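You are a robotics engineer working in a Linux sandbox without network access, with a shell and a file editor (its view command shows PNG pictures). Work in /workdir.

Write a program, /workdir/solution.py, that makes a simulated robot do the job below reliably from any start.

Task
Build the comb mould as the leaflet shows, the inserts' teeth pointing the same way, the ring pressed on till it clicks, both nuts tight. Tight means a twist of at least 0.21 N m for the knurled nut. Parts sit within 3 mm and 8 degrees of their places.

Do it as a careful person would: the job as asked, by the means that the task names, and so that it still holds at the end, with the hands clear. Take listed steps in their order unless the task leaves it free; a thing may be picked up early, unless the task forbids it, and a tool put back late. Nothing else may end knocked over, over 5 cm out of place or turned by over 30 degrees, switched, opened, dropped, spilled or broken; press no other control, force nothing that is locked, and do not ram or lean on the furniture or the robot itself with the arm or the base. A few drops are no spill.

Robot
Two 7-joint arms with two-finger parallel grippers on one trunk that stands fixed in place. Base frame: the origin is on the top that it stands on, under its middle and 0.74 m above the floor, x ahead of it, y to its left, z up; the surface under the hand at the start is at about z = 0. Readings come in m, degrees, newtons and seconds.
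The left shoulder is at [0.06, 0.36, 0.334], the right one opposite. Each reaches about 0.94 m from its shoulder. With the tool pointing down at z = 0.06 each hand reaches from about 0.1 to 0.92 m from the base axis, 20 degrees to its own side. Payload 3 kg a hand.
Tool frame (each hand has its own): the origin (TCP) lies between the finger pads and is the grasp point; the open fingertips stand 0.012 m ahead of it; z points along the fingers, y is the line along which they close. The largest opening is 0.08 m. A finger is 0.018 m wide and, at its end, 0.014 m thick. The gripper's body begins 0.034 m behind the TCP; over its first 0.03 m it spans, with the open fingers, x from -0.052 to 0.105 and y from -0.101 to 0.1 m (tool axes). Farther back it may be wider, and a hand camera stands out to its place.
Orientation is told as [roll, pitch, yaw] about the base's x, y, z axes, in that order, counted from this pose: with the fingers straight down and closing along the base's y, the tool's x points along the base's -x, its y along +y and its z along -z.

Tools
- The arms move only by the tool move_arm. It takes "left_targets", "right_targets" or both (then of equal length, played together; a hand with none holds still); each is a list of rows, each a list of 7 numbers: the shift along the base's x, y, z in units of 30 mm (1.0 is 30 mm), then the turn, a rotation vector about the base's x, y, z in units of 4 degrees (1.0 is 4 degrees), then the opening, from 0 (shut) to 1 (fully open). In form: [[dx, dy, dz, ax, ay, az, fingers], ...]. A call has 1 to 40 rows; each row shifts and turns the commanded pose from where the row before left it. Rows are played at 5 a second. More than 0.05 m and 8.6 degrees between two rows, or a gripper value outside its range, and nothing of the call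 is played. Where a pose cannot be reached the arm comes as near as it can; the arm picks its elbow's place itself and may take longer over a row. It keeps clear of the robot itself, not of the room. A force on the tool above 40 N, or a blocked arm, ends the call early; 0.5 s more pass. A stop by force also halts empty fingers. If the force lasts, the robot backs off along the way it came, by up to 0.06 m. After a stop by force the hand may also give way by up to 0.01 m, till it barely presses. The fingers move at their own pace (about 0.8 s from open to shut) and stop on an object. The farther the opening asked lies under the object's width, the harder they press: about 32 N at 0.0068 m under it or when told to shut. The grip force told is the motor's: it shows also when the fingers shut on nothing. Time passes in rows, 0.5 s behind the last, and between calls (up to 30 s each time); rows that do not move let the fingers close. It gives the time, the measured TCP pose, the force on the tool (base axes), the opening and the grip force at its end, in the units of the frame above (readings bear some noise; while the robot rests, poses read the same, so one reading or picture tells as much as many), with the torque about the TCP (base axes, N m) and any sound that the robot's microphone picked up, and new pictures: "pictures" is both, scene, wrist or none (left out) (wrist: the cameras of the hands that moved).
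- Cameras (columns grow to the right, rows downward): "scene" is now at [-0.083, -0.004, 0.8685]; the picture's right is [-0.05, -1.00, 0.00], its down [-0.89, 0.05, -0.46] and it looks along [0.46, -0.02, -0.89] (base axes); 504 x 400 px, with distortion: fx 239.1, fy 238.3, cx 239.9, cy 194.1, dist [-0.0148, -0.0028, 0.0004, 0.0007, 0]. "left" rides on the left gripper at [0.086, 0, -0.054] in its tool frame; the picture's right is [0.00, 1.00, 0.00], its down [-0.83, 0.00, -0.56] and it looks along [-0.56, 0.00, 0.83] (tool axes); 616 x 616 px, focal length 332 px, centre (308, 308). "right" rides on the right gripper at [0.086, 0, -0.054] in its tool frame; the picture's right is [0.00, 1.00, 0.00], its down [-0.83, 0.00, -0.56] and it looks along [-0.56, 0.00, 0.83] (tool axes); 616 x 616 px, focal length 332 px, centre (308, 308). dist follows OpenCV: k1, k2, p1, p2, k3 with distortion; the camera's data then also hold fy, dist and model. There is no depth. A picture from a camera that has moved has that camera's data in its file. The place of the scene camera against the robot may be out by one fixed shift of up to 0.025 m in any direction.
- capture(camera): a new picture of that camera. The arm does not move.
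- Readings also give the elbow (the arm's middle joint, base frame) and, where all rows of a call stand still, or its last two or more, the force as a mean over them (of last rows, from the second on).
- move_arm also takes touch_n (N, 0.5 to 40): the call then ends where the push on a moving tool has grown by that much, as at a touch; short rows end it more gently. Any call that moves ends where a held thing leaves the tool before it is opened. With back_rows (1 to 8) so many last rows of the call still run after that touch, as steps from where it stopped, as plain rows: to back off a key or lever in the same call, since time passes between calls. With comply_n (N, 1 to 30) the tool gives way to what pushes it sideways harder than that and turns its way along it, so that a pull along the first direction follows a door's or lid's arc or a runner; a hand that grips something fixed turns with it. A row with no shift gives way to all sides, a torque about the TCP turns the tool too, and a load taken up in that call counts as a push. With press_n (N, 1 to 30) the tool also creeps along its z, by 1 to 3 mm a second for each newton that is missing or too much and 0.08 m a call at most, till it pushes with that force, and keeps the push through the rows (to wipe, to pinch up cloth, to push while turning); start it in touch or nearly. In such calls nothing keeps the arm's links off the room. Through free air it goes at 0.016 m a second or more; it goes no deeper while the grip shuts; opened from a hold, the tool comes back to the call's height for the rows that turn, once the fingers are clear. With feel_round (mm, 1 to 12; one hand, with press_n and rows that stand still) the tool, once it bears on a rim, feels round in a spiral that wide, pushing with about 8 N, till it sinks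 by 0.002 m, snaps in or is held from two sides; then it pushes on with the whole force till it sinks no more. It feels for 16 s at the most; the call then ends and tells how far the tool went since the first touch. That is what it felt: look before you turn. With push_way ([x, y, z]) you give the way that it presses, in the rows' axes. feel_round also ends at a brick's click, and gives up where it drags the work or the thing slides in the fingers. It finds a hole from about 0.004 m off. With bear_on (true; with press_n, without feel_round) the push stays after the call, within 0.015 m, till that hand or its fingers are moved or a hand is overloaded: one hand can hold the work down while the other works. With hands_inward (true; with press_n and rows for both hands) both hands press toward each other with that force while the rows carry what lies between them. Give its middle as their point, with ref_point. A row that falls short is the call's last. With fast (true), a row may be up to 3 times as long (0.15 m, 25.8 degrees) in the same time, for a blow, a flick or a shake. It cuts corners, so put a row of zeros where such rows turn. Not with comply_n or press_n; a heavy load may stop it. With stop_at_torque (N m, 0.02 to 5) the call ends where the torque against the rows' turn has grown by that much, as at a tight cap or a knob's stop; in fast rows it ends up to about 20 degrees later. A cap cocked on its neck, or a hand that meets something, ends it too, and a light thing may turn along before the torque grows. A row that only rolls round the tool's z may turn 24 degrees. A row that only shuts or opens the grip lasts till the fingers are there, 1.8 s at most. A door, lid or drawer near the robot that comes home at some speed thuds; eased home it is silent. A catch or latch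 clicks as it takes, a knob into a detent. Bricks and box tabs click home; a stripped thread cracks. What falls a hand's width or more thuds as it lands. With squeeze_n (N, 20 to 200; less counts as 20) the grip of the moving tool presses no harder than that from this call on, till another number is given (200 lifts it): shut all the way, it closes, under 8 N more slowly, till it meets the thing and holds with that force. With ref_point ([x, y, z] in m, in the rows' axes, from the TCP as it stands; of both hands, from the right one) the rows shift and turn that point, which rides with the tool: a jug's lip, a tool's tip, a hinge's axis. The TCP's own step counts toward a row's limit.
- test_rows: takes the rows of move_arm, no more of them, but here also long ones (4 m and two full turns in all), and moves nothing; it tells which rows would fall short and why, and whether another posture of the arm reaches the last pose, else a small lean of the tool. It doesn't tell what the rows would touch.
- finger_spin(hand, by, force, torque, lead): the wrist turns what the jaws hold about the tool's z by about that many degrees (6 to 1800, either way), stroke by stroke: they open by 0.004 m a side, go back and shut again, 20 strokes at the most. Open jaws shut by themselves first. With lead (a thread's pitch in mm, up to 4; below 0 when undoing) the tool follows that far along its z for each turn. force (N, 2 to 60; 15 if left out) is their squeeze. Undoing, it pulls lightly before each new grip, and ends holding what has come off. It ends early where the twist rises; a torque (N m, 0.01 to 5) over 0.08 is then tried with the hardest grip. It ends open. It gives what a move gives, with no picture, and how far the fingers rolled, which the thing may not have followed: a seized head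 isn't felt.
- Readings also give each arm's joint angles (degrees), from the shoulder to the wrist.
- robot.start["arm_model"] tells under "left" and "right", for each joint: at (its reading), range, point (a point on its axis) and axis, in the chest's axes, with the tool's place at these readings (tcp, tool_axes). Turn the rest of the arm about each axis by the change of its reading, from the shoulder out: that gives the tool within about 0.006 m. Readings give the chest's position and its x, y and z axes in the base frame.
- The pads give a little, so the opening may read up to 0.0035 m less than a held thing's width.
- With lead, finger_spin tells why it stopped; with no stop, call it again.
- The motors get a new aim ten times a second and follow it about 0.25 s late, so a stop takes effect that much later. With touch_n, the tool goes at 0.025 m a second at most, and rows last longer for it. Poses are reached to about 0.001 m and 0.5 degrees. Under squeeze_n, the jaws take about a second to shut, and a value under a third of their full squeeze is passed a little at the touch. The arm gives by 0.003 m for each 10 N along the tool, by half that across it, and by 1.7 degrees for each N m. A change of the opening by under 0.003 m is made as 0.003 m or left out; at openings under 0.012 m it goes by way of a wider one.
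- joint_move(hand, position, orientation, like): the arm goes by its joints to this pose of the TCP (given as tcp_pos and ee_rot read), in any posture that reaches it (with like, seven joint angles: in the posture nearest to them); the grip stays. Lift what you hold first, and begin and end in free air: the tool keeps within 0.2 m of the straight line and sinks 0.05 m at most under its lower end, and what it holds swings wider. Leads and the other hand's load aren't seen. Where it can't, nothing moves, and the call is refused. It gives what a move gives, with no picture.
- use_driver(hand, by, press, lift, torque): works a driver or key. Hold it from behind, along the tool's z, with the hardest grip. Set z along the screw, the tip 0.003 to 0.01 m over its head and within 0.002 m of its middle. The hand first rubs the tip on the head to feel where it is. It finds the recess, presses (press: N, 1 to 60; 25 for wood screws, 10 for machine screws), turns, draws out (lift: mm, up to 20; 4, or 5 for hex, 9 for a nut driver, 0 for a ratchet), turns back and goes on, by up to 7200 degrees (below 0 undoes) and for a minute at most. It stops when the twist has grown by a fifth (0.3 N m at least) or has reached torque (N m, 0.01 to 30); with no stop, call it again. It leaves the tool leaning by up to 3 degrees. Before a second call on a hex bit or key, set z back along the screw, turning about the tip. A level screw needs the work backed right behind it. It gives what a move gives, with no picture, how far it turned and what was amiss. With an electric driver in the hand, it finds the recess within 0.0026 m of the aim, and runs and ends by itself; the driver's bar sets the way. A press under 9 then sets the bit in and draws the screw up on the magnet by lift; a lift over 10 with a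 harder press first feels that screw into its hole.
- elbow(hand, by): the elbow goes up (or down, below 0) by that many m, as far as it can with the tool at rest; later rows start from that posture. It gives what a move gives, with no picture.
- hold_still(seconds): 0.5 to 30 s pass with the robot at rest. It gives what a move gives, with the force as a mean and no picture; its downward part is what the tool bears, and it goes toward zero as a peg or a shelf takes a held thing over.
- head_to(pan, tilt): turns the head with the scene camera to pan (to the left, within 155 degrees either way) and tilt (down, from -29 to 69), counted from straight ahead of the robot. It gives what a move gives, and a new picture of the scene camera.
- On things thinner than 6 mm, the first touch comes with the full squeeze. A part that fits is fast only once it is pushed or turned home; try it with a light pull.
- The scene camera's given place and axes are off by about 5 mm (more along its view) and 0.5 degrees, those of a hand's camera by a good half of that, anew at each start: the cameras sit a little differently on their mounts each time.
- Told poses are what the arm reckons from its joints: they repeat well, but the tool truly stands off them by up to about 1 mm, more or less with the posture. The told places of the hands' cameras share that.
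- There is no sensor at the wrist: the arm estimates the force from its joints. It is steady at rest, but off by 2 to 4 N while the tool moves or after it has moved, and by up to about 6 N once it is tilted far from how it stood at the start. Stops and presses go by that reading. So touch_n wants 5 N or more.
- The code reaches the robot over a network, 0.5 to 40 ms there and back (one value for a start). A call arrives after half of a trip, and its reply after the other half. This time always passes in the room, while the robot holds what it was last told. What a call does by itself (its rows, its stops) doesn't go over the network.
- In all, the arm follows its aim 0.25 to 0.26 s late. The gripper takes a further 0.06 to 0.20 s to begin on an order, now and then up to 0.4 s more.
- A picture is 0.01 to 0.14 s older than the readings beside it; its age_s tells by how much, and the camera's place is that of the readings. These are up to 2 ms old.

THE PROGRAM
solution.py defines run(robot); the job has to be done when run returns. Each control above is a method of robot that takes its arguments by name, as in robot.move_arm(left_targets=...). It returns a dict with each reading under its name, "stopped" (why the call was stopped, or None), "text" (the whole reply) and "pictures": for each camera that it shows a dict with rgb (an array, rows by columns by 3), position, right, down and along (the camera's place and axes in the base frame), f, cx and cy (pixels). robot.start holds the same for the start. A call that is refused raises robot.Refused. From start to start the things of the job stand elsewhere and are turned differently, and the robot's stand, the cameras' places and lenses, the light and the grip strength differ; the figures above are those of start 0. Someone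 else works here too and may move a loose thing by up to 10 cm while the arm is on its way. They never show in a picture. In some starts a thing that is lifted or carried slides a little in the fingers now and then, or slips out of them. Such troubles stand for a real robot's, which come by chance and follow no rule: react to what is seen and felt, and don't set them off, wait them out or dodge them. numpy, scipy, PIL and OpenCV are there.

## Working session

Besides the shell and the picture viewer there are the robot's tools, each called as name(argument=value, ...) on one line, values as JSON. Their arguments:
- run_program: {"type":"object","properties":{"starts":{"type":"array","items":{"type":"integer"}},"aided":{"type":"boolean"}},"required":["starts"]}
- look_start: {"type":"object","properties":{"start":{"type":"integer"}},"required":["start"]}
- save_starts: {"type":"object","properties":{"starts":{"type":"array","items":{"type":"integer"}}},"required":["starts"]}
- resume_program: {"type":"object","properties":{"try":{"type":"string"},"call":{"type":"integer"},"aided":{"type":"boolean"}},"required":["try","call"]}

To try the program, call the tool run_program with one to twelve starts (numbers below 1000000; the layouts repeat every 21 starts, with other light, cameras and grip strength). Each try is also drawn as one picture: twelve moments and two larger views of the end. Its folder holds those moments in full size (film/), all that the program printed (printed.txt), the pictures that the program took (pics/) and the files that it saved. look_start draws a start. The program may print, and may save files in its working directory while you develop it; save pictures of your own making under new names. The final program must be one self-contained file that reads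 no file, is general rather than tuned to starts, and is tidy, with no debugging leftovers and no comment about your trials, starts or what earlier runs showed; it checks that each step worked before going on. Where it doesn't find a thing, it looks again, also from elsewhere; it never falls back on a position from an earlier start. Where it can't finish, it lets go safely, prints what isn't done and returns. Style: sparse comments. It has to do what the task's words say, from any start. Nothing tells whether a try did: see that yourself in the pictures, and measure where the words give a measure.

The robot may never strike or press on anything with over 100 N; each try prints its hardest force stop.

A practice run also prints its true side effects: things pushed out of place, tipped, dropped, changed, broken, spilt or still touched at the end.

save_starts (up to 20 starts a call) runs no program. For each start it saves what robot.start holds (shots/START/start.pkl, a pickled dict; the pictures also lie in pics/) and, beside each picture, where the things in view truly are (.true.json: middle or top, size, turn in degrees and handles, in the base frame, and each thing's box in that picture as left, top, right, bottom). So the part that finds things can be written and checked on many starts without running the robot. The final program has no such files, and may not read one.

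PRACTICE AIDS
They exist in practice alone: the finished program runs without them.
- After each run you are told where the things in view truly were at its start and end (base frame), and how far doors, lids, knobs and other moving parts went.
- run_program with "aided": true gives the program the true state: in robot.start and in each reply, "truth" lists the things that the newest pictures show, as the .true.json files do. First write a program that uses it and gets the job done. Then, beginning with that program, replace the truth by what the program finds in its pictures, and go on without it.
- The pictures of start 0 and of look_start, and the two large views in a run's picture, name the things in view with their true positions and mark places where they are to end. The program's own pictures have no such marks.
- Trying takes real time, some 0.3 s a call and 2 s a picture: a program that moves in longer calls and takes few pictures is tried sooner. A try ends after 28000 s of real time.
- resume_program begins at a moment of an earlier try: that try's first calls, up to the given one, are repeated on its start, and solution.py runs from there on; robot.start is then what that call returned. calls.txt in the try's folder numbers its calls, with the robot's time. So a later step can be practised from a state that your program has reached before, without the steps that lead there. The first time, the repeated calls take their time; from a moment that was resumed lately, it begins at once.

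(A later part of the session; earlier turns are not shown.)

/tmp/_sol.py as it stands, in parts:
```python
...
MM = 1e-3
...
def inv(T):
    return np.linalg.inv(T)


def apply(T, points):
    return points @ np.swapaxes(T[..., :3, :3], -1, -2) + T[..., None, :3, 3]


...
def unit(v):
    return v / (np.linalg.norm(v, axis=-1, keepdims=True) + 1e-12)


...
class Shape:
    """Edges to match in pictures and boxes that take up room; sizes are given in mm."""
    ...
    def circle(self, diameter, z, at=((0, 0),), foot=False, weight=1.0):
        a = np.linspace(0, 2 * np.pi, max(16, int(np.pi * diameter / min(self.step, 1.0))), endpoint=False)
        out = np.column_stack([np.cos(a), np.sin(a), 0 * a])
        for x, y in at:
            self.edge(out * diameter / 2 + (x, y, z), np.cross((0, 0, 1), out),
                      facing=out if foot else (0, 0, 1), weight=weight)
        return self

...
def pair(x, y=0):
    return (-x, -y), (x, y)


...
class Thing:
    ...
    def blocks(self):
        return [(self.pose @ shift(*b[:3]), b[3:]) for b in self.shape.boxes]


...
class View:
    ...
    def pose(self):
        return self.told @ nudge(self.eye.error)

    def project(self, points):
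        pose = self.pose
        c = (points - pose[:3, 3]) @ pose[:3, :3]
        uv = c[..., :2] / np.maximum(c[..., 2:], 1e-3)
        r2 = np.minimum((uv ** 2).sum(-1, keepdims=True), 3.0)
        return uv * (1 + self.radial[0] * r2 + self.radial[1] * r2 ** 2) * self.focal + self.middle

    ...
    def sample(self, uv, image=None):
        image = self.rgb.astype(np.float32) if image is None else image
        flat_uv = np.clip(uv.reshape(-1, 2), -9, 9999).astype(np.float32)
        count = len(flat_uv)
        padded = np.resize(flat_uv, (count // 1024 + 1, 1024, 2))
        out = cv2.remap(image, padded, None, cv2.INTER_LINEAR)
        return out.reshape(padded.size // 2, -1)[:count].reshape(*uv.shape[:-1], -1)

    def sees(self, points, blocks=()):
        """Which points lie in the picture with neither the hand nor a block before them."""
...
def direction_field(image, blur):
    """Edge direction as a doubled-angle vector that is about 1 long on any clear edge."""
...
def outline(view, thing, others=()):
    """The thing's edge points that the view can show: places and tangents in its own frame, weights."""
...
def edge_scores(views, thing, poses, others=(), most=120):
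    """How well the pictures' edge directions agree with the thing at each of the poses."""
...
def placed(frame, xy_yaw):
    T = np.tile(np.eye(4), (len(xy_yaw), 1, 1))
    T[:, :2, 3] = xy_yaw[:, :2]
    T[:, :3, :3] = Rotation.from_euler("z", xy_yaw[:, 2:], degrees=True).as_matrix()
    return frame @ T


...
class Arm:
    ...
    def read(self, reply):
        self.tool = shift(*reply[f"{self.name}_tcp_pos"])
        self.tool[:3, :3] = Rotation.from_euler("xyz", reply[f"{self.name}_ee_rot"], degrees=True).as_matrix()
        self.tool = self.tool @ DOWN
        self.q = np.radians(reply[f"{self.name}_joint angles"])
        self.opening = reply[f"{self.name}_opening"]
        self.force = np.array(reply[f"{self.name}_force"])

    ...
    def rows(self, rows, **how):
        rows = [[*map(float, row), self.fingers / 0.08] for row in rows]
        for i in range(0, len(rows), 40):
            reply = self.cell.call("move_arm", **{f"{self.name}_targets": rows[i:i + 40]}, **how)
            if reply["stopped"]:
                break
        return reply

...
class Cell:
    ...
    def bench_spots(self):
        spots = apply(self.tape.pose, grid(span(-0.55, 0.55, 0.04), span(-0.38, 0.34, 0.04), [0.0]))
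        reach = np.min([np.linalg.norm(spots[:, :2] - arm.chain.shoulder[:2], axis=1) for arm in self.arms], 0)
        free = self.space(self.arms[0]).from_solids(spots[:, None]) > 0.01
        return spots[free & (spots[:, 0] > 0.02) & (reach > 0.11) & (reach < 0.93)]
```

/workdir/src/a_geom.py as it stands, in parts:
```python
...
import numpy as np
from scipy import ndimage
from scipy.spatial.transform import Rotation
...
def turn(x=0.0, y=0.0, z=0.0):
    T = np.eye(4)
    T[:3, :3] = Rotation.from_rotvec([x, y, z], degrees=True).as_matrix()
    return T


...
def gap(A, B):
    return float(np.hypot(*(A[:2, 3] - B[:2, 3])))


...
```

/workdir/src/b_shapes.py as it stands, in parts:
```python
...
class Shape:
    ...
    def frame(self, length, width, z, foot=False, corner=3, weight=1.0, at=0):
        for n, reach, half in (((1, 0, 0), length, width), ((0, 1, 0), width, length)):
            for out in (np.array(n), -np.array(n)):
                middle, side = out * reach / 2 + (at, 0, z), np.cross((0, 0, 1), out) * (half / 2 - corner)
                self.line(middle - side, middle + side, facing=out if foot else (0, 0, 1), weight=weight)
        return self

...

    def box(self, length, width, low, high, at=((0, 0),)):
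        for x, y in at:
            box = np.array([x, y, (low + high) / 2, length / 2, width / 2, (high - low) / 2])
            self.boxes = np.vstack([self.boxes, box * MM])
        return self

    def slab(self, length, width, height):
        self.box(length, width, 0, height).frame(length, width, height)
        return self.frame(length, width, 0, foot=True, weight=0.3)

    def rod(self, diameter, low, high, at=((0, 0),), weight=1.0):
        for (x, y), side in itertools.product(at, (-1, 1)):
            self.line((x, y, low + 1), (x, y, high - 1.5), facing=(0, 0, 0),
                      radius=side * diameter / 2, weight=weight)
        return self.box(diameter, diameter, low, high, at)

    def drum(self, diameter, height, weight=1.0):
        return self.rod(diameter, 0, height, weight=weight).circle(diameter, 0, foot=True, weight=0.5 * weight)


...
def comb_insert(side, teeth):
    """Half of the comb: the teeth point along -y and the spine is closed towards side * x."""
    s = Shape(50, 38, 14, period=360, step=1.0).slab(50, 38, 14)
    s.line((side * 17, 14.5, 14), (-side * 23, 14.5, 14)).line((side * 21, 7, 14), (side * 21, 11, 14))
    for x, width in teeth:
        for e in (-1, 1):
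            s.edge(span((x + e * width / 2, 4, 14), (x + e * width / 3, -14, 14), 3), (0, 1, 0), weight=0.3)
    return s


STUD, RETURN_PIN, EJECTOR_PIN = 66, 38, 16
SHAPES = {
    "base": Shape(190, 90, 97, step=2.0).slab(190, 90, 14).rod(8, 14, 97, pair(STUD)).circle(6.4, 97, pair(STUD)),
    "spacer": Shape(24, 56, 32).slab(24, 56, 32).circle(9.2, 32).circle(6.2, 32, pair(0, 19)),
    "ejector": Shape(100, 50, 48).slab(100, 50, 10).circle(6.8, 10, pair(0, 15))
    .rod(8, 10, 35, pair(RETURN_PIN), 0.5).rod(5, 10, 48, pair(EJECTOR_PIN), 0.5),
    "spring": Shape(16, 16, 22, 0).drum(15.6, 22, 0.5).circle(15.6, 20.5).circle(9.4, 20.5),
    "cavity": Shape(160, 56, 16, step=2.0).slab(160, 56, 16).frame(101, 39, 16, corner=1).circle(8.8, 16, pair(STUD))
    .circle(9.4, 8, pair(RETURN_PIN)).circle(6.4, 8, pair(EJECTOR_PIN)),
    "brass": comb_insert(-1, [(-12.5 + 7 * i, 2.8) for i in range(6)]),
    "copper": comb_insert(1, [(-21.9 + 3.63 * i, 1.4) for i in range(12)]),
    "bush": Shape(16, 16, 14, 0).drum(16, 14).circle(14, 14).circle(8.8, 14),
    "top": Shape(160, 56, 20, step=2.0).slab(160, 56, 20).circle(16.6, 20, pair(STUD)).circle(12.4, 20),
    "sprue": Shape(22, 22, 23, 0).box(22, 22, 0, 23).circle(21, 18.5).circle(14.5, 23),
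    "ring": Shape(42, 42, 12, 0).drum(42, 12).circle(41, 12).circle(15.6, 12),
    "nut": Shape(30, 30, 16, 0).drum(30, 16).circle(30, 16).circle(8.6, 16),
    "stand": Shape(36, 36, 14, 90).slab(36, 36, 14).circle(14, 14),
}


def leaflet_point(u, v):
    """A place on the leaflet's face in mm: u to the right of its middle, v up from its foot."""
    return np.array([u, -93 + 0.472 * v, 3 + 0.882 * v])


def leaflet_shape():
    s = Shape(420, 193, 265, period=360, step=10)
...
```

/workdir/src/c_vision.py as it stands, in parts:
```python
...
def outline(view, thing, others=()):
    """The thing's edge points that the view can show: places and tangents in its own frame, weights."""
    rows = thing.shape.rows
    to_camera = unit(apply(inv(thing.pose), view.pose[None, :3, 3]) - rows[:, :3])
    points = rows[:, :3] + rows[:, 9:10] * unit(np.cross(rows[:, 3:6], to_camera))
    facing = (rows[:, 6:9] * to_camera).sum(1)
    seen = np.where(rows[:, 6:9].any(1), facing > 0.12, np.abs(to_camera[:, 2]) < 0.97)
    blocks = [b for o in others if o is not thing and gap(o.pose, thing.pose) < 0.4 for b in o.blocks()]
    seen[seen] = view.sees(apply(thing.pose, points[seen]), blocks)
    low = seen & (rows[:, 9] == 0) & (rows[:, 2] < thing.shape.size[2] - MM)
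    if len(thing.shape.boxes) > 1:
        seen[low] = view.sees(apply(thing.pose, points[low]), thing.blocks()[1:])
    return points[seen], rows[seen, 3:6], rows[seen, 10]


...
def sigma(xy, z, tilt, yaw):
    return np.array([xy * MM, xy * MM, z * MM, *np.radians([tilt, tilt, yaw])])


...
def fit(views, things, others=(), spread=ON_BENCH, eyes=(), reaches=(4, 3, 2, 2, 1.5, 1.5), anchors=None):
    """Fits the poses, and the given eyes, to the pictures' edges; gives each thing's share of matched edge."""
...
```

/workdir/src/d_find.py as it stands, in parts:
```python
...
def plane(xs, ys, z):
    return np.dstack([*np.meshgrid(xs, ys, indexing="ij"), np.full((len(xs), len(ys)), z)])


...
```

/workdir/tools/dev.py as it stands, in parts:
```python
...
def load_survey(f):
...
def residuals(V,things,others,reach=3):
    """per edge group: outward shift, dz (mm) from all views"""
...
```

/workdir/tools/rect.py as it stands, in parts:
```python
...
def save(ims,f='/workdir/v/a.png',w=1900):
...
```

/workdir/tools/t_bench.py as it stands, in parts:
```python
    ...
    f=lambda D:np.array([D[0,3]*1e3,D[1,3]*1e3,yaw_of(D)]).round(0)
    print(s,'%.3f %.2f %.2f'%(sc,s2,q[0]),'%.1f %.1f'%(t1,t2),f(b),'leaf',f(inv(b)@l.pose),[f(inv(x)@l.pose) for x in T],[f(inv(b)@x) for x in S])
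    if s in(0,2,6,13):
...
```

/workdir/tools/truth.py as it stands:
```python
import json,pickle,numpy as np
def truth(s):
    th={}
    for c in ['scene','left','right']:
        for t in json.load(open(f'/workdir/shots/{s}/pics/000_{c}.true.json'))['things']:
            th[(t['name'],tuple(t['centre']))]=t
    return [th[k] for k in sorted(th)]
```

View /workdir/v/a.png

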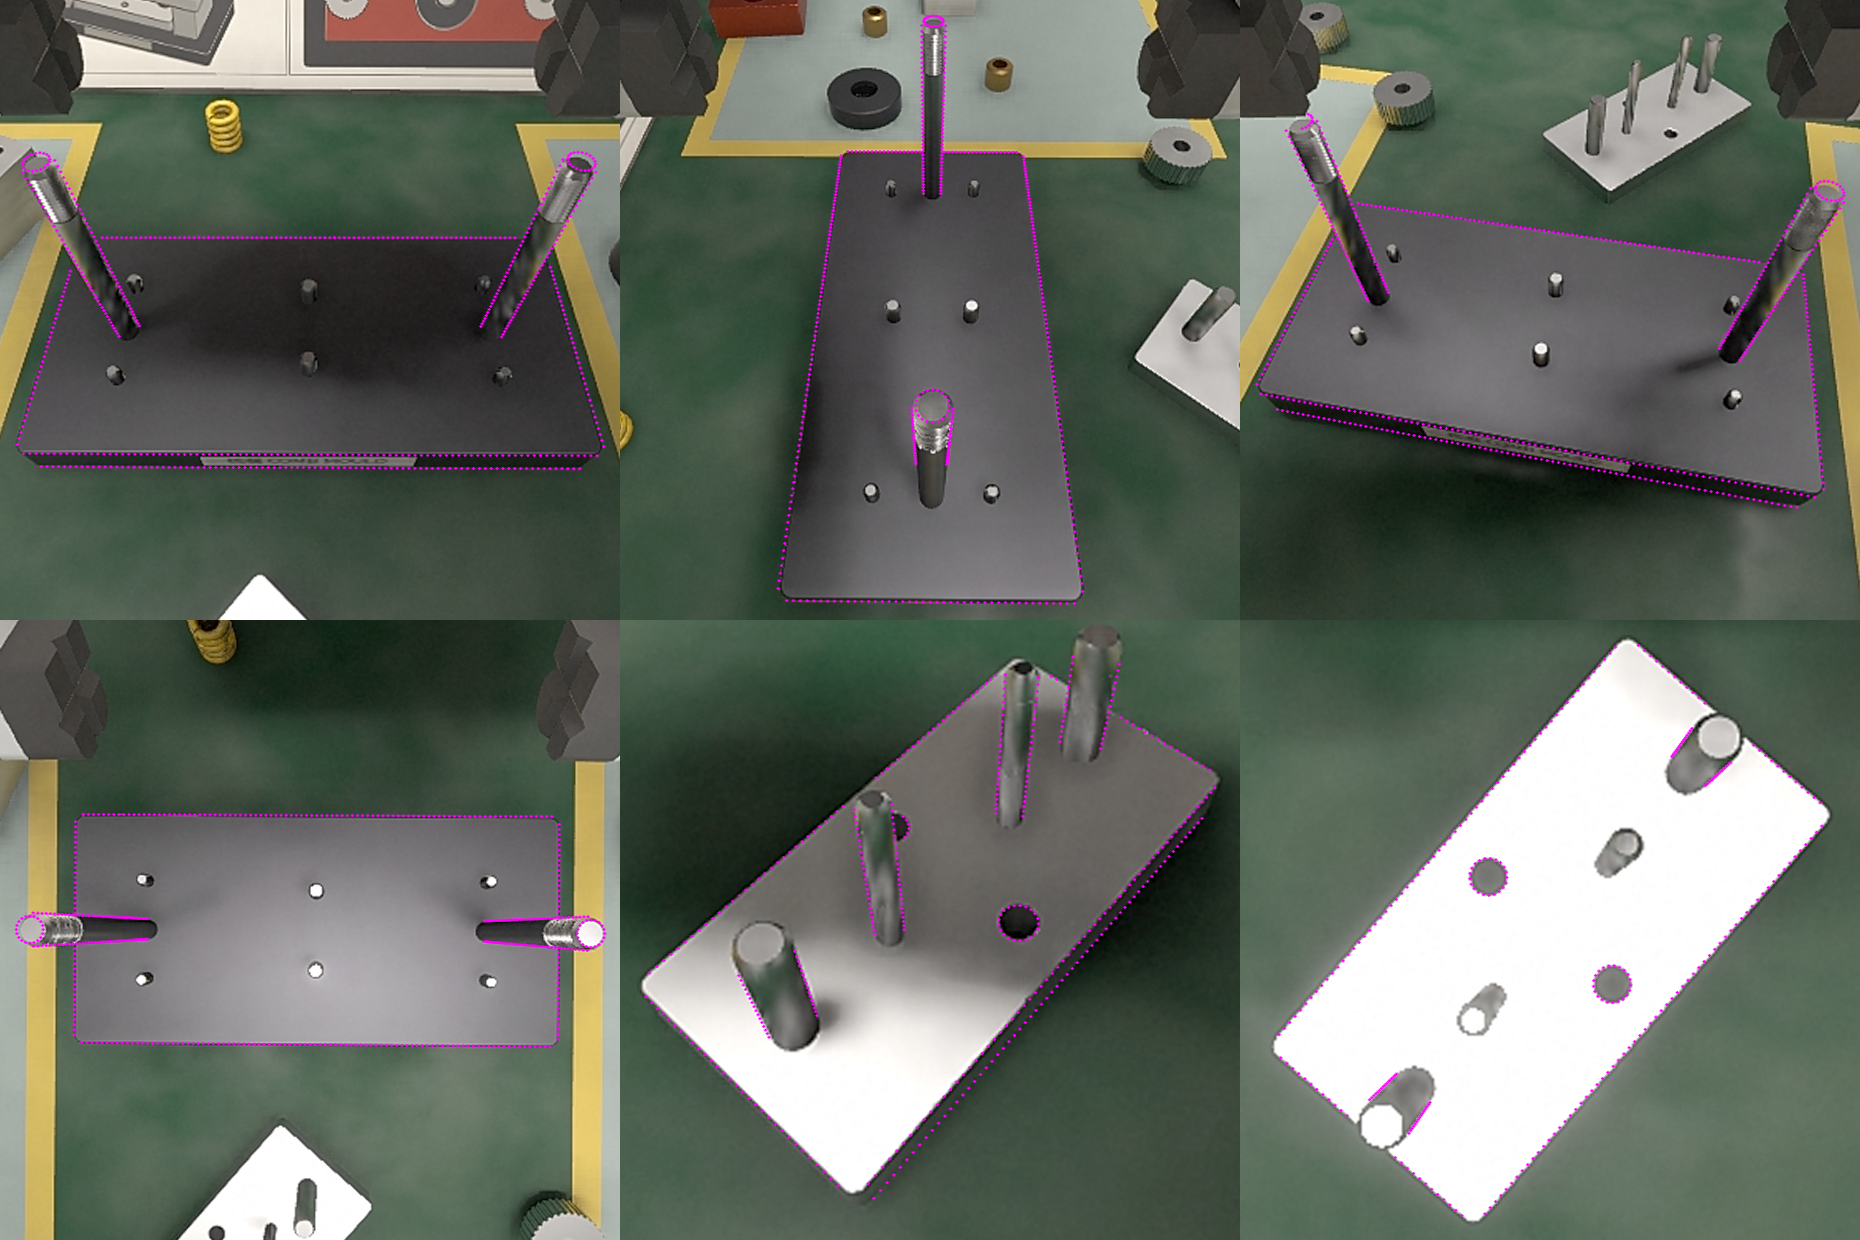

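```bash
cd /workdir && cat > /tmp/r.py <<'E'
import sys; sys.path.insert(0,'tools')
from dev import *
V,T=pickle.load(open('/tmp/close2.pkl','rb'))
K={t.kind:t for t in T}
for t in T: t.pose[2,3]=0.0003 if t.kind in('base','ejector','cavity','spacer','copper','brass') else 0
def scan(k,d,at,zs):
    t=copy.copy(K[k]); out=[]
    for z in zs:
        t.shape=Shape(1,1,1).circle(d,z,at); out.append(edge_scores([v for v in V if np.linalg.norm(v.pose[:3,3]-t.pose[:3,3])<.3],t,t.pose[None])[0])
    return zs[np.argmax(out)].round(1),np.max(out).round(2)
for k,at,zs,ds in (('base',pair(66,19)+pair(66,-19),(18,32),(3,3.5,4,4.5,5)),('base',pair(0,15),(18,32),(3,3.5,4,4.5,5)),('base',pair(66),(92,100),(5.5,6,6.5,7)),('base',pair(0,15),(12,18),(5,)),('ejector',pair(38),(35,52),(5,5.5,6,6.5,7)),('ejector',pair(16),(35,52),(2.5,3,3.5,4,4.5))):
    print(k,at,[(d,*map(float,scan(k,d,at,np.arange(*zs,.25)))) for d in ds])
def side(v,t,ur,zr,s=14,off=0,normal=None):
    n=unit((v.pose[:3,3]-t.pose[:3,3])*(1,1,0)) if normal is None else t.pose[:3,:3]@normal; e=np.cross((0,0,1.),n)
    u=np.arange(*ur,1/s); z=np.arange(zr[1],zr[0],-1/s)
    P=t.pose[:3,3]+off*MM*n+MM*(u[None,:,None]*e+z[:,None,None]*np.array([0,0,1.]))
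    im=cv2.remap(v.rgb,v.project(P).astype('f4'),None,cv2.INTER_CUBIC); im=(255*(im/255.)**.6).astype('u1')
    for g in range(zr[0],zr[1]):
        y=int((zr[1]-g)*s)-1; im[y,:(30 if g%5==0 else 10)]=(255,0,0)
        if g%5==0: im[y,::4]=(255,0,0); cv2.putText(im,str(g),(32,y),0,.45,(255,255,0))
    for g in range(ur[0],ur[1]):
        if g%5==0: im[::4,int((g-ur[0])*s)]=(0,255,255)
    return im
def low(t,n=2):
    c=[(v.pose[2,3]/np.linalg.norm(v.pose[:3,3]-t.pose[:3,3])+np.linalg.norm(v.pose[:3,3]-t.pose[:3,3])*2,i) for i,v in enumerate(V) if v.sees(t.pose[None,:3,3])[0]]
    return [V[i] for _,i in sorted(c)[:n]]
ims=[]
for t in T:
    if t.kind in('sprue','nut','bush','spring'):
        for v in low(t,2 if t.kind=='sprue' else 1): ims.append(side(v,t,(-17,17),(-12,32),12))
b=K['base']; n=np.array([0,np.sign((inv(b.pose)@V[15].pose)[1,3]),0]); ims.append(side(V[15],b,(-60,-20),(-8,28),12,45,n))
save(ims)
E
python /tmp/r.py
```

```text
base ((-66, -19), (66, 19), (-66, 19), (66, -19)) [(3, 23.2, 0.41), (3.5, 23.2, 0.41), (4, 23.0, 0.38), (4.5, 22.5, 0.36), (5, 22.2, 0.33)]
base ((0, -15), (0, 15)) [(3, 25.2, 0.47), (3.5, 25.2, 0.54), (4, 25.0, 0.58), (4.5, 25.0, 0.6), (5, 24.8, 0.6)]
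base ((-66, 0), (66, 0)) [(5.5, 97.0, 0.5), (6, 97.0, 0.48), (6.5, 97.2, 0.42), (7, 97.0, 0.35)]
base ((0, -15), (0, 15)) [(5, 15.5, 0.37)]
ejector ((-38, 0), (38, 0)) [(5, 39.5, 0.56), (5.5, 39.2, 0.62), (6, 39.2, 0.63), (6.5, 39.2, 0.61), (7, 39.0, 0.56)]
ejector ((-16, 0), (16, 0)) [(2.5, 48.2, 0.37), (3, 48.2, 0.4), (3.5, 48.0, 0.4), (4, 47.8, 0.38), (4.5, 47.5, 0.37)]
```

View /workdir/v/a.png

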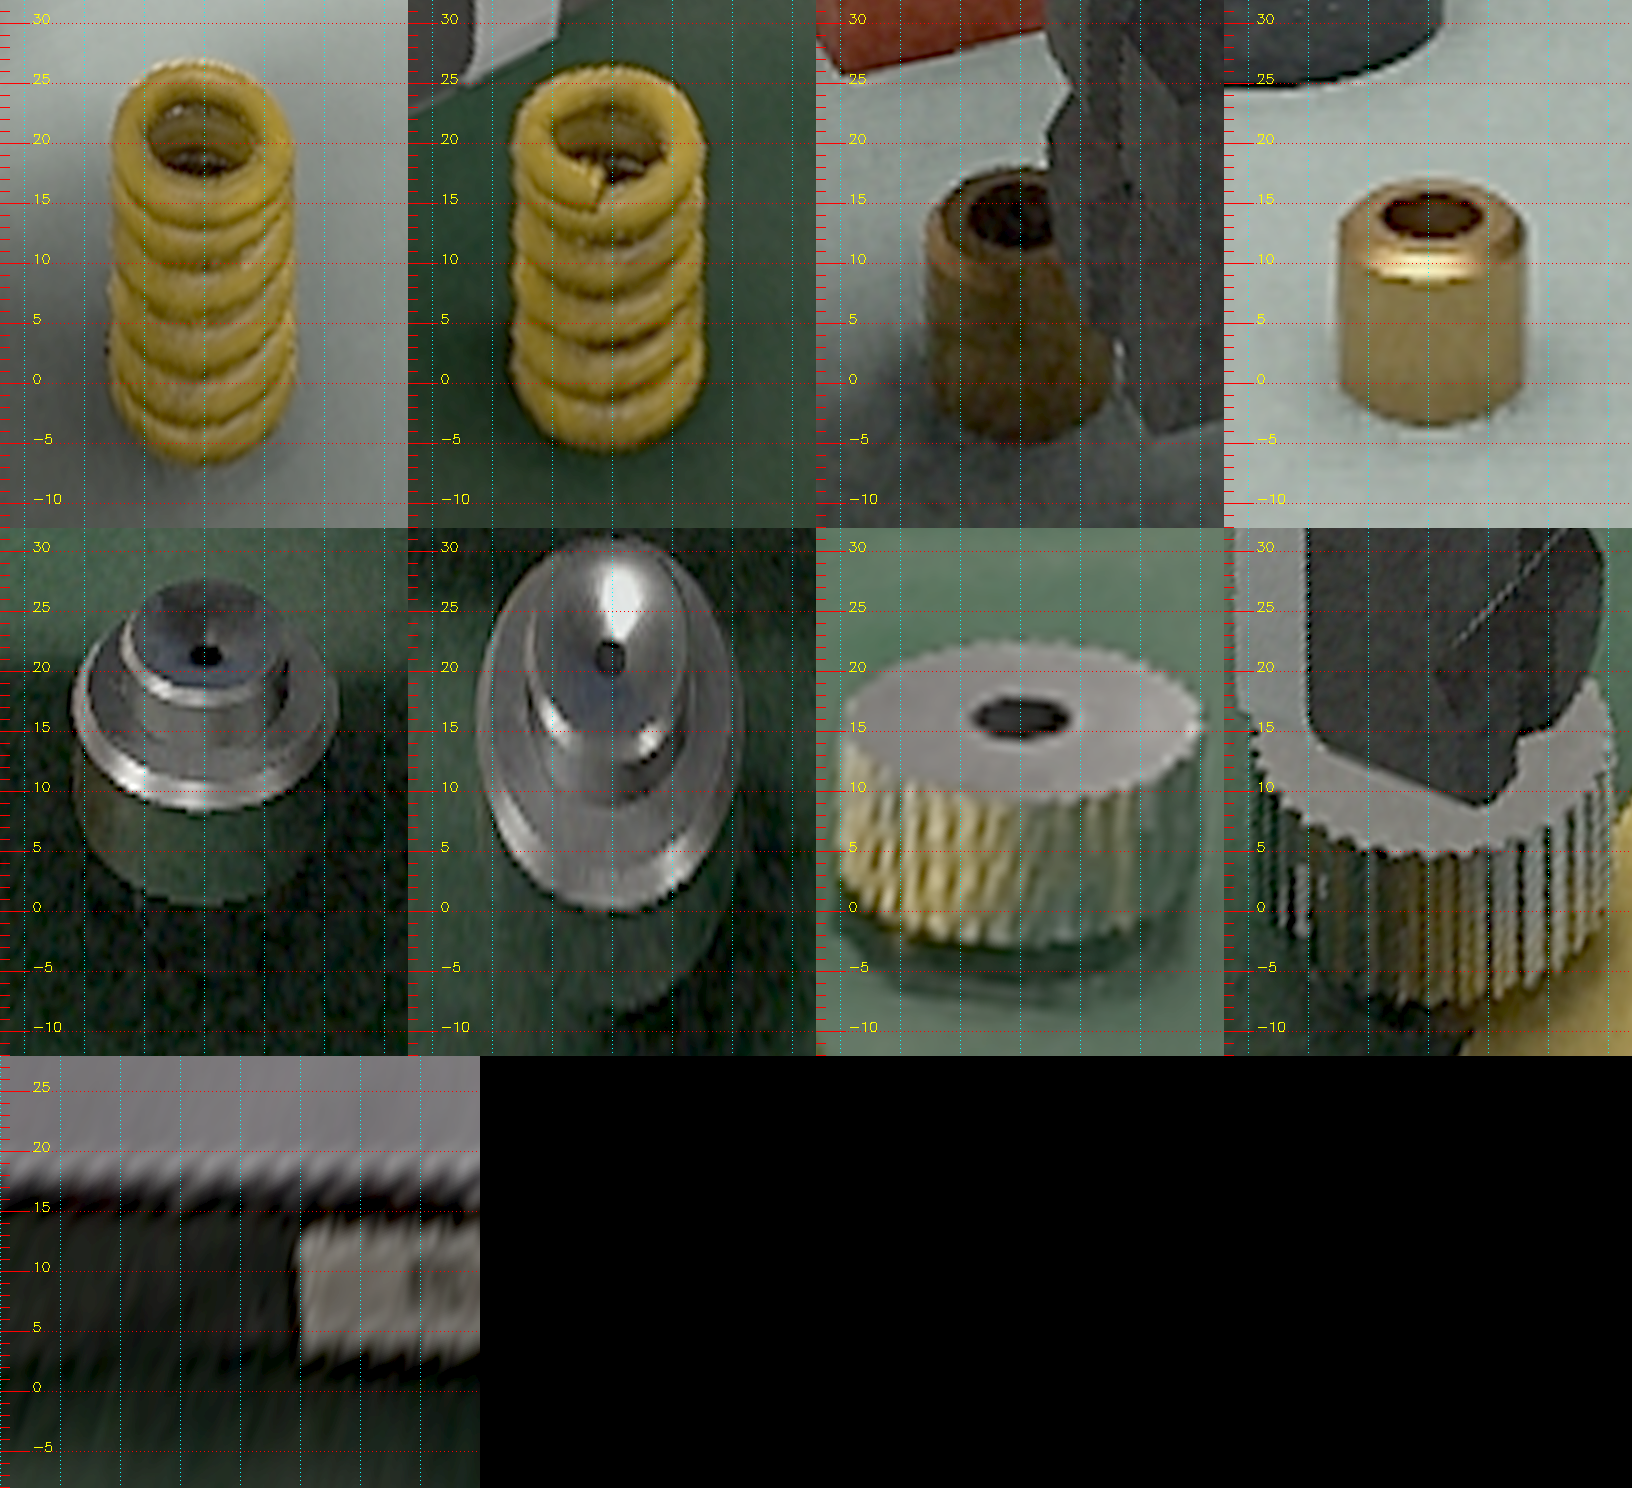

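```bash
cd /workdir && python - <<'E'
p='/workdir/src/b_shapes.py'; s=open(p).read()
a=s.index('SHAPES = {'); b=s.index('def leaflet_point')
s=s[:a]+'''SHAPES = {
    "base": Shape(190, 90, 97, step=2.0).box(190, 90, 0, 15).frame(189.2, 89.2, 15, corner=5)
    .rod(7.8, 15, 97, pair(STUD)).circle(5.8, 97, pair(STUD)).circle(4.4, 25, pair(0, 15))
    .circle(3.5, 23, pair(STUD, 19) + pair(STUD, -19)).box(5, 35, 15, 23, pair(STUD) + ((0, 0),)),
    "spacer": Shape(24, 56, 32).slab(24, 56, 32).circle(9.2, 32).circle(6.1, 32, pair(0, 19)),
    "ejector": Shape(100, 50, 48).slab(100, 50, 10).circle(6.8, 10, pair(0, 15)).circle(6, 39, pair(RETURN_PIN))
    .rod(7.9, 10, 39, pair(RETURN_PIN), 0.5).rod(4.8, 10, 48, pair(EJECTOR_PIN), 0.5),
    "spring": Shape(16, 16, 22, 0).rod(15.5, 0, 22, weight=0.5).circle(15.3, 1.4, foot=True, weight=0.3)
    .circle(15.6, 20.5).circle(9.4, 20.5),
    "cavity": Shape(160, 56, 16, step=2.0).slab(160, 56, 16).frame(101, 38.8, 16, corner=1)
    .circle(8.8, 16, pair(STUD)).circle(9.4, 10, pair(RETURN_PIN)).circle(6.2, 10, pair(EJECTOR_PIN)),
    "brass": comb_insert(-1, [(-12.5 + 7 * i, 2.8) for i in range(6)]),
    "copper": comb_insert(1, [(-21.9 + 3.63 * i, 1.4) for i in range(12)]),
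    "bush": Shape(16, 16, 14, 0).drum(15.9, 14).circle(13.8, 14).circle(8.8, 14),
    "top": Shape(160, 56, 20, step=2.0).slab(160, 56, 20).circle(16.8, 20, pair(STUD)).circle(12.8, 20),
    "sprue": Shape(22, 22, 23, 0).rod(22, 9, 18).box(13, 13, 0, 23).circle(21.5, 17.7).circle(13.8, 23)
    .circle(22, 9, foot=True, weight=0.5).circle(2.6, 21, weight=0.5),
    "ring": Shape(42, 42, 12, 0).drum(42, 12).circle(41, 11.8).circle(15.4, 12),
    "nut": Shape(30, 30, 16, 0).rod(29.6, 4, 16).box(20, 20, 0, 4).circle(29.6, 4, foot=True, weight=0.5)
    .circle(29.7, 16).circle(8.5, 16),
    "stand": Shape(36, 36, 14, 90).slab(36, 36, 14).circle(14, 14),
}


'''+s[b:]
open(p,'w').write(s)
p='/workdir/src/c_vision.py'; s=open(p).read()
s=s.replace('''    if len(thing.shape.boxes) > 1:
''','''    if not thing.shape.round:
''')
open(p,'w').write(s)
E
cat > /tmp/r.py <<'E'
import sys; sys.path.insert(0,'tools')
from dev import *
V,T=pickle.load(open('/tmp/close2.pkl','rb'))
for t in T: t.shape=SHAPES[t.kind]; t.pose[2,3]=0
eyes=[V[0].eye,V[-1].eye]
for i in range(2): m=fit(V,T,T,eyes=eyes,spread=sigma(20,.2,.1,10))
print(m,[np.r_[e.error[:3]*1e3,np.degrees(e.error[3:])] for e in eyes],np.array([t.pose[2,3]*1e3 for t in T]))
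residuals(V,[t for t in T if t.kind in('base','sprue','nut','stand')],T,3)
K={t.kind:t for t in T}
pickle.dump((V,T),open('/tmp/close2.pkl','wb'))
def top(v,t,z,s=11):
    x=np.arange(-28,28,1/s); y=np.arange(22,-22,-1/s)
    P=apply(t.pose,np.dstack([*np.meshgrid(x,y),np.full((len(y),len(x)),z)])*MM)
    im=cv2.remap(v.rgb,v.project(P).astype('f4'),None,cv2.INTER_CUBIC); im=(255*(im/255.)**.7).astype('u1')
    for p in t.shape.rows[t.shape.rows[:,2]>.01]: cv2.circle(im,(int((p[0]*1e3+28)*s),int((22-p[1]*1e3)*s)),2,(255,0,255),-1)
    return im
save([top(V[i],K[k],14) for i,k in ((0,'brass'),(1,'brass'),(2,'copper'),(3,'copper'))],w=1300)
E
python /tmp/r.py
```

```text
[0.82 0.91 0.86 0.8  0.83 0.88 0.86 0.78 0.79 0.81 0.87 0.69 0.82 0.8  0.79 0.87 0.85] [array([-0.27,  0.09,  8.13,  0.03,  0.16, -0.19]), array([-5.42, -0.37, -1.5 , -0.23, -0.08, -0.13])] [0.73 0.41 0.27 0.48 0.38 0.65 1.06 0.54 0.28 0.36 0.07 0.06 0.13 0.28 0.45 0.05 0.14]
base line [94.6  0.  15. ] out 0.16 dz -0.30 glare 0.27  n 326 in 0.54
base line [-94.6   0.   15. ] out -0.23 dz 0.13 glare 0.08  n 355 in 0.54
base line [ 0.  44.6 15. ] out -0.31 dz 0.26 glare 0.14  n 600 in 0.68
base line [  0.  -44.6  15. ] out -0.18 dz 0.01 glare 0.04  n 758 in 0.74
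base rod r-3.9 [-66.    0.   55.7] out 0.06 dz 0.00 glare 0.00  n 265 in 0.71
base rod r3.9 [-66.    0.   55.7] out 0.05 dz 0.00 glare -0.09  n 231 in 0.56
base rod r-3.9 [66.   0.  55.7] out 0.05 dz 0.00 glare -0.09  n 247 in 0.70
base rod r3.9 [66.   0.  55.7] out -0.01 dz 0.00 glare 0.04  n 238 in 0.67
base circ d5.8 [-66.   0.  97.] out 0.02 dz -0.42 glare -0.07  n 90 in 0.56
base circ d5.8 [66.  0. 97.] out 0.12 dz -0.42 glare -0.07  n 64 in 0.55
base circ d4.4 [  0. -15.  25.] out -0.26 dz -0.16 glare -0.06  n 116 in 0.64
base circ d4.4 [ 0. 15. 25.] out -0.18 dz -0.36 glare -0.01  n 80 in 0.73
base circ d3.5 [-66. -19.  23.] out -0.23 dz -0.11 glare 0.02  n 148 in 0.61
base circ d3.5 [66. 19. 23.] out -0.36 dz -0.63 glare -0.10  n 160 in 0.47
base circ d3.5 [-66.  19.  23.] out -0.29 dz -0.26 glare 0.01  n 124 in 0.66
base circ d3.5 [ 66. -19.  23.] out -0.32 dz -0.22 glare -0.03  n 144 in 0.50
sprue rod r-11.0 [ 0.   0.  13.2] out -0.22 dz 0.00 glare -0.02  n 24 in 0.48
sprue rod r11.0 [ 0.   0.  13.2] out 0.01 dz -0.00 glare -0.00  n 18 in 0.40
sprue circ d21.5 [ 0.   0.  17.7] out -0.00 dz 0.09 glare -0.06  n 301 in 0.43
sprue circ d13.8 [ 0.  0. 23.] out -0.05 dz -0.32 glare -0.01  n 182 in 0.41
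sprue circ d22.0 [0. 0. 9.] out -0.51 dz -0.02 glare 0.06  n 115 in 0.16
sprue circ d2.6 [ 0.  0. 21.] out -0.03 dz 0.15 glare -0.05  n 64 in 0.54
nut rod r-14.8 [0.  0.  9.7] out 0.08 dz 0.00 glare 0.05  n 102 in 0.46
nut rod r14.8 [0.  0.  9.7] out -0.01 dz -0.00 glare 0.18  n 90 in 0.50
nut circ d29.6 [0. 0. 4.] out -0.08 dz 0.68 glare 0.20  n 489 in 0.53
nut circ d29.7 [ 0.  0. 16.] out -0.06 dz -0.05 glare 0.04  n 1091 in 0.59
nut circ d8.5 [ 0.  0. 16.] out 0.02 dz 0.08 glare -0.14  n 328 in 0.66
stand line [18.  0. 14.] out -0.10 dz 0.10 glare -0.04  n 116 in 0.81
stand line [-18.   0.  14.] out 0.09 dz 0.06 glare 0.05  n 163 in 0.61
stand line [ 0. 18. 14.] out -0.11 dz 0.18 glare 0.11  n 155 in 0.81
stand line [  0. -18.  14.] out -0.17 dz -0.36 glare -0.09  n 125 in 0.69
stand line [18.  0.  0.] out -0.06 dz 0.01 glare -0.00  n 5 in 0.81
stand line [-18.   0.   0.] out 0.19 dz 0.90 glare 0.18  n 115 in 0.60
stand line [ 0. 18.  0.] out 0.52 dz 1.54 glare -0.01  n 41 in 0.93
stand line [  0. -18.   0.] out -0.20 dz 0.32 glare 0.12  n 46 in 0.71
stand circ d14.0 [ 0.  0. 14.] out -0.10 dz 0.03 glare -0.14  n 291 in 0.73
```

View /workdir/v/a.png

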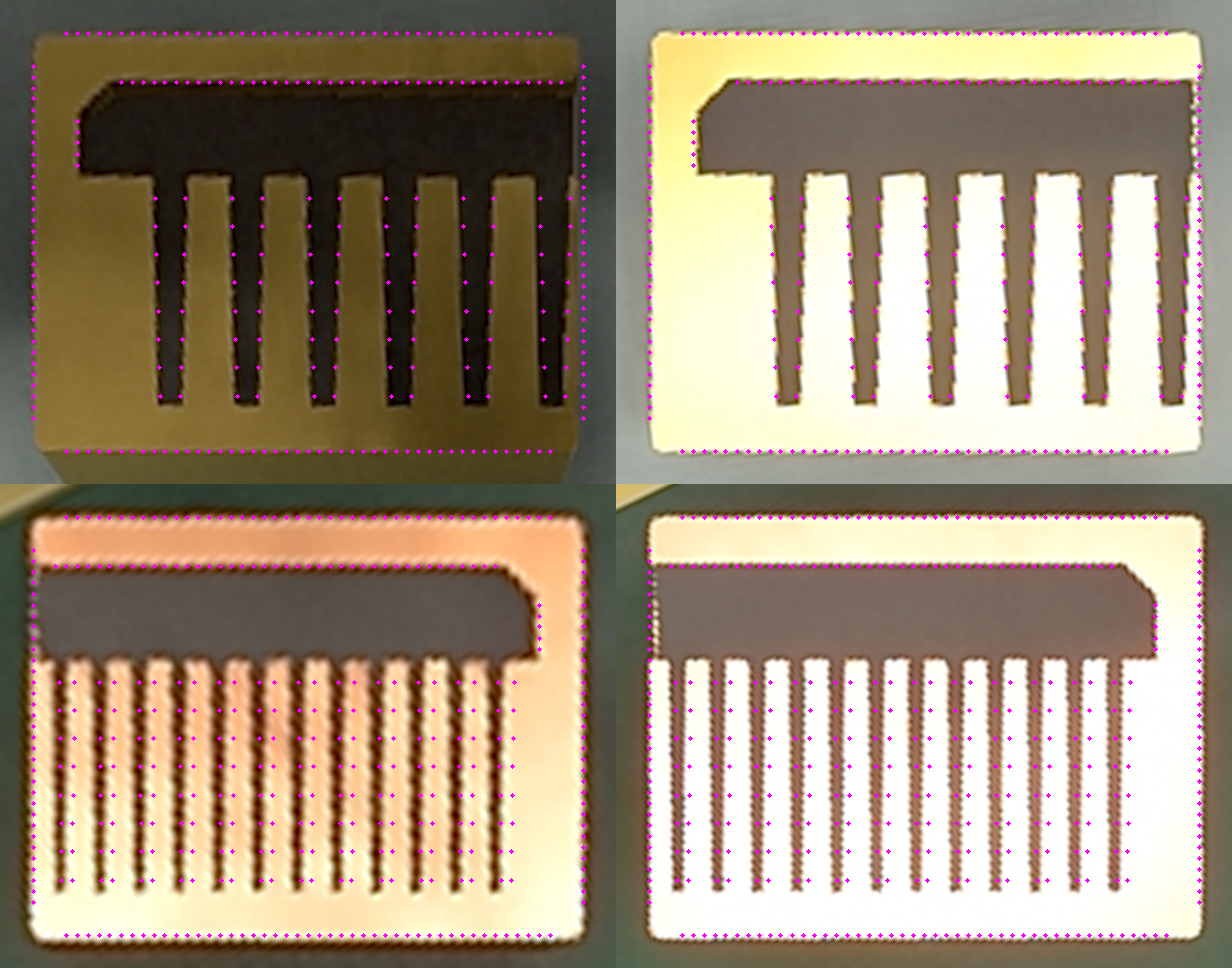

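```bash
cd /workdir && python - <<'E'
p='/workdir/src/b_shapes.py'; s=open(p).read()
s=s.replace("[(-12.5 + 7 * i, 2.8)","[(-12.5 + 6.96 * i, 2.8)").replace("[(-21.9 + 3.63 * i, 1.4)","[(-22.45 + 3.61 * i, 1.4)")
s=s.replace(".slab(50, 38, 14)\n",".slab(49.8, 38, 14)\n").replace("circle(4.4, 25,","circle(4, 25,").replace("circle(3.5, 23,","circle(3, 23,")
s=s.replace("rod(29.6, 4, 16).box(20, 20, 0, 4).circle(29.6, 4,","rod(29.6, 5, 16).box(20, 20, 0, 5).circle(29.6, 4.8,")
s=s.replace('''    def box(self,''','''    def face(self):
        """The edges of the widest upper face."""
        rows = self.rows[self.rows[:, 8] == 1]
        return rows[np.abs(rows[:, 2] - rows[0, 2]) < 0.6 * MM]

    def box(self,''')
open(p,'w').write(s)
E
cat >> src/d_find.py <<'E'


def level_field(views, xs, ys, z, blocks):
    """The views' mean edge direction on a level plane, as complex numbers."""
    points, total, count = plane(xs, ys, z), 0, 0.7
    for view in views:
        coarse = points[::8, ::8].reshape(-1, 3)
        seen = view.sees(coarse, blocks) & (unit(view.pose[:3, 3] - coarse)[:, 2] > 0.5)
        seen = ndimage.binary_erosion(seen.reshape(points[::8, ::8].shape[:2]), border_value=1)
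        weight = np.kron(seen, np.ones((8, 8), np.float32))[:len(xs), :len(ys)]
        field = np.zeros(weight.shape, np.complex64)
        for part in ndimage.find_objects(weight.astype(int)):
            f = direction_field(view.sample(view.project(points[part])), 1.0)
            field[part] = -f[..., 0] + 1j * f[..., 1]
        total, count = total + field * weight, count + weight
    return total / count


def likely_poses(views, shape, low, high, blocks, most):
    """Where between the corners low and high the shape's upper face shows best."""
    face, step = shape.face(), (1 if shape.round else 2) * MM
    half = int(np.hypot(*shape.size[:2]) / 2 / step) + 2
    xs, ys = (np.arange(a - half * step, b + half * step, step) for a, b in zip(low, high))
    size = [fft.next_fast_len(len(a)) for a in (xs, ys)]
    spectrum = fft.fft2(level_field(views, xs, ys, face[0, 2], blocks).astype(np.complex64), size)
    best, best_yaw = np.full(size, -1.0), np.zeros(size)
    for yaw in np.arange(0, shape.period or 1, 80 / half):
        places, tangents = apply(turn(z=yaw), face[:, :3]), apply(turn(z=yaw), face[:, 3:6])
        kernel = np.zeros(size, np.complex64)
        np.add.at(kernel, tuple(np.round(places[:, :2] / step).astype(int).T),
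                  -(tangents[:, 0] + 1j * tangents[:, 1]) ** 2 * face[:, 10] / face[:, 10].sum())
        scores = fft.ifft2(spectrum * fft.fft2(kernel).conj()).real
        best_yaw[scores > best], best = yaw, np.maximum(best, scores)
    best = best[half:len(xs) - half, half:len(ys) - half]
    i, j = np.nonzero((best == ndimage.maximum_filter(best, half)) & (best > 0.1))
    order = np.argsort(-best[i, j])[:most]
    i, j = i[order] + half, j[order] + half
    return placed(np.eye(4), np.column_stack([xs[i], ys[j], best_yaw[i, j]])), best[i - half, j - half]


def best_views(views, thing, others, most=5):
    worth = [len(outline(v, thing, others)[0]) * (v.pose[2, 3] - thing.pose[2, 3])
             / np.linalg.norm(v.pose[:3, 3] - thing.pose[:3, 3]) ** 2 for v in views]
    return [views[k] for k in np.argsort(worth)[::-1][:most] if worth[k] > 0.3 * max(worth)]


def colour_of(views, thing, points):
    """The median colour at the thing's points in each view that shows them."""
    points = apply(thing.pose, points)
    seen = [(view, points[view.sees(points)]) for view in views]
    return np.array([np.median(view.sample(view.project(p)), 0) for view, p in seen if len(p)]).reshape(-1, 3)
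E
sed -i 's/^from scipy import ndimage/from scipy import fft, ndimage/' src/a_geom.py
cat > /tmp/r.py <<'E'
import sys; sys.path.insert(0,'tools')
from dev import *
for f in ('runs/009_start0','runs/009_start13'):
    c,V,T=load_survey(f+'/survey.pkl'); eyes=[a.eye for a in c.arms]
    t=time.time(); fit(V,[c.tape,c.leaflet],[c.leaflet],eyes=eyes); print(time.time()-t,[np.r_[e.error[:3]*1e3,np.degrees(e.error[3:])] for e in eyes])
    sp=c.bench_spots()
    for k,sh in SHAPES.items():
        t=time.time(); P,S=likely_poses(V,sh,sp.min(0)[:2],sp.max(0)[:2],c.leaflet.blocks(),6); t1=time.time(); out=''
        for p,s in zip(P,S):
            th=Thing(k,p); W=best_views(V,th,[c.leaflet])
            if not W: continue
            m=fit(W,[th],[c.leaflet],reaches=(3,2,1.5))[0]; e=edge_scores(W,th,th.pose[None],[c.leaflet])[0]
            n=min(T,key=lambda t:gap(t.pose,th.pose)); d=gap(n.pose,th.pose)
            out+=' | %s%.2f %.2f %.2f %s'%('*' if n.kind==k and d<.003 else '',s,m,e,n.kind if d<.08 else '')
        print(k,'%.1f %.1f'%(t1-t,time.time()-t1),out)
E
python /tmp/r.py
```

```text
0.47438788414001465 [array([ 1.7 , -1.95,  2.78, -0.09,  0.12,  0.11]), array([-3.14,  1.6 ,  0.93, -0.09, -0.31, -0.28])]
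base 0.8 1.0  | *0.73 0.90 0.77 base | 0.46 0.27 0.13 cavity | 0.34 0.18 0.11  | 0.33 0.22 0.10  | 0.32 0.15 0.07 spacer | 0.31 0.16 0.13 nut
spacer 0.4 0.3  | *0.53 0.93 0.93 spacer | *0.46 0.87 0.75 spacer | 0.23 0.44 0.19 copper | 0.23 0.32 0.24  | 0.22 0.22 0.16 spacer | 0.22 0.37 0.18 
ejector 0.5 0.6  | *0.72 0.92 0.82 ejector | 0.39 0.19 0.12 cavity | 0.30 0.16 0.14 top | 0.28 0.47 0.40  | 0.27 0.14 0.10 top | 0.27 0.22 0.17 base
spring 1.1 0.2  | *0.72 0.90 0.81 spring | 0.62 0.54 0.61 top | 0.61 0.36 0.52 top | 0.59 0.53 0.57 top | *0.56 0.87 0.66 spring | 0.31 0.55 0.29 
cavity 0.7 0.5  | *0.56 0.88 0.79 cavity | 0.42 0.35 0.39 top | 0.25 0.26 0.13 ejector | 0.22 0.17 0.11 base | 0.22 0.39 0.36  | 0.21 0.18 0.10 spacer
brass 0.5 0.3  | *0.67 0.92 0.84 brass | 0.53 0.85 0.80 copper | 0.49 0.40 0.42 stand | 0.42 0.40 0.43 ejector | 0.40 0.42 0.38 ejector | 0.38 0.30 0.29 cavity
copper 0.4 0.3  | 0.62 0.82 0.77 brass | *0.48 0.91 0.82 copper | 0.47 0.38 0.39 stand | 0.38 0.38 0.39 ejector | 0.35 0.32 0.28 ejector | 0.33 0.35 0.31 base
bush 1.0 0.2  | *0.59 0.89 0.73 bush | *0.58 0.88 0.74 bush | 0.58 0.59 0.52 stand | 0.42 0.37 0.33 cavity | 0.40 0.31 0.33 cavity | 0.39 0.29 0.31 cavity
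top 0.5 0.3  | *0.74 0.91 0.92 top | 0.49 0.43 0.51 cavity | 0.35 0.35 0.42 top | 0.34 0.34 0.35 top | 0.20 0.35 0.26  | 0.19 0.23 0.17 base
sprue 0.9 0.2  | *0.49 0.73 0.52 sprue | 0.44 0.34 0.31 nut | 0.43 0.43 0.48 spring | 0.43 0.35 0.31 nut | 0.42 0.28 0.31 top | 0.40 0.32 0.37 top
ring 0.9 0.2  | *0.63 0.87 0.76 ring | 0.49 0.46 0.46 stand | 0.36 0.53 0.40 brass | 0.33 0.57 0.42 copper | 0.26 0.29 0.26 nut | 0.25 0.27 0.28 nut
nut 0.9 0.2  | *0.90 0.92 0.87 nut | *0.74 0.85 0.70 nut | 0.31 0.39 0.32 cavity | 0.30 0.35 0.31 cavity | 0.30 0.53 0.36 copper | 0.29 0.53 0.32 brass
stand 0.3 0.2  | *0.75 0.92 0.92 stand | 0.43 0.64 0.50 brass | 0.35 0.23 0.20 nut | 0.34 0.46 0.38 ring | 0.30 0.56 0.48 copper | 0.30 0.21 0.19 nut
0.5055816173553467 [array([ 3.02, -2.53,  0.18,  0.02, -0.07, -0.21]), array([ 0.82,  2.96, -3.23,  0.04,  0.02, -0.25])]
base 1.3 1.0  | *0.67 0.85 0.69 base | 0.46 0.19 0.14 top | 0.39 0.26 0.16 cavity | 0.32 0.20 0.13  | 0.32 0.19 0.11 copper | 0.31 0.29 0.19 
spacer 0.6 0.3  | *0.60 0.76 0.78 spacer | *0.50 0.81 0.75 spacer | 0.24 0.22 0.22  | 0.23 0.35 0.38  | 0.23 0.37 0.39  | 0.22 0.46 0.32 
ejector 0.8 0.6  | *0.70 0.87 0.82 ejector | 0.38 0.34 0.31 cavity | 0.34 0.20 0.15 top | 0.31 0.13 0.15 top | 0.31 0.29 0.14  | 0.30 0.23 0.12 
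spring 1.5 0.2  | *0.66 0.91 0.77 spring | 0.57 0.55 0.57 top | 0.57 0.55 0.53 top | 0.53 0.32 0.46 top | *0.49 0.85 0.57 spring | 0.35 0.43 0.54 bush
cavity 1.1 0.5  | *0.55 0.73 0.72 cavity | 0.42 0.34 0.39 top | 0.26 0.25 0.19 sprue | 0.25 0.20 0.14 ejector | 0.23 0.21 0.17  | 0.21 0.18 0.16 brass
brass 0.7 0.4  | *0.55 0.86 0.74 brass | 0.54 0.49 0.55 copper | 0.49 0.29 0.35 stand | 0.43 0.32 0.41 ejector | 0.41 0.25 0.37 cavity | 0.39 0.39 0.40 ejector
copper 0.8 0.4  | 0.48 0.80 0.66 brass | *0.47 0.80 0.66 copper | 0.47 0.28 0.34 stand | 0.39 0.31 0.37 ejector | 0.37 0.29 0.35 cavity | 0.35 0.35 0.35 ejector
bush 1.4 0.2  | *0.65 0.76 0.74 bush | *0.61 0.73 0.70 bush | 0.61 0.53 0.54 stand | 0.40 0.24 0.29 cavity | 0.39 0.25 0.33 nut | 0.37 0.26 0.26 cavity
top 1.0 0.5  | *0.71 0.88 0.87 top | 0.54 0.46 0.56 cavity | 0.35 0.31 0.36 top | 0.24 0.29 0.31 sprue | 0.21 0.27 0.18 spring | 0.19 0.25 0.19 
sprue 1.5 0.2  | *0.46 0.69 0.49 sprue | 0.44 0.44 0.48 spring | 0.42 0.33 0.38 top | 0.40 0.36 0.37 top | 0.36 0.33 0.31 nut | 0.36 0.29 0.28 nut
ring 1.4 0.2  | *0.73 0.83 0.84 ring | 0.51 0.39 0.49 stand | 0.32 0.57 0.39 brass | 0.28 0.50 0.33 copper | 0.25 0.31 0.28 nut | 0.24 0.22 0.25 nut
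nut 1.4 0.2  | *0.71 0.82 0.72 nut | *0.70 0.85 0.77 nut | 0.32 0.55 0.35 brass | 0.26 0.31 0.24 cavity | 0.26 0.19 0.22 ring | 0.24 0.46 0.27 copper
stand 0.5 0.2  | *0.75 0.89 0.91 stand | 0.40 0.41 0.41 ring | 0.36 0.56 0.44 brass | 0.31 0.59 0.45 copper | 0.31 0.19 0.19 nut | 0.30 0.20 0.21 nut
```

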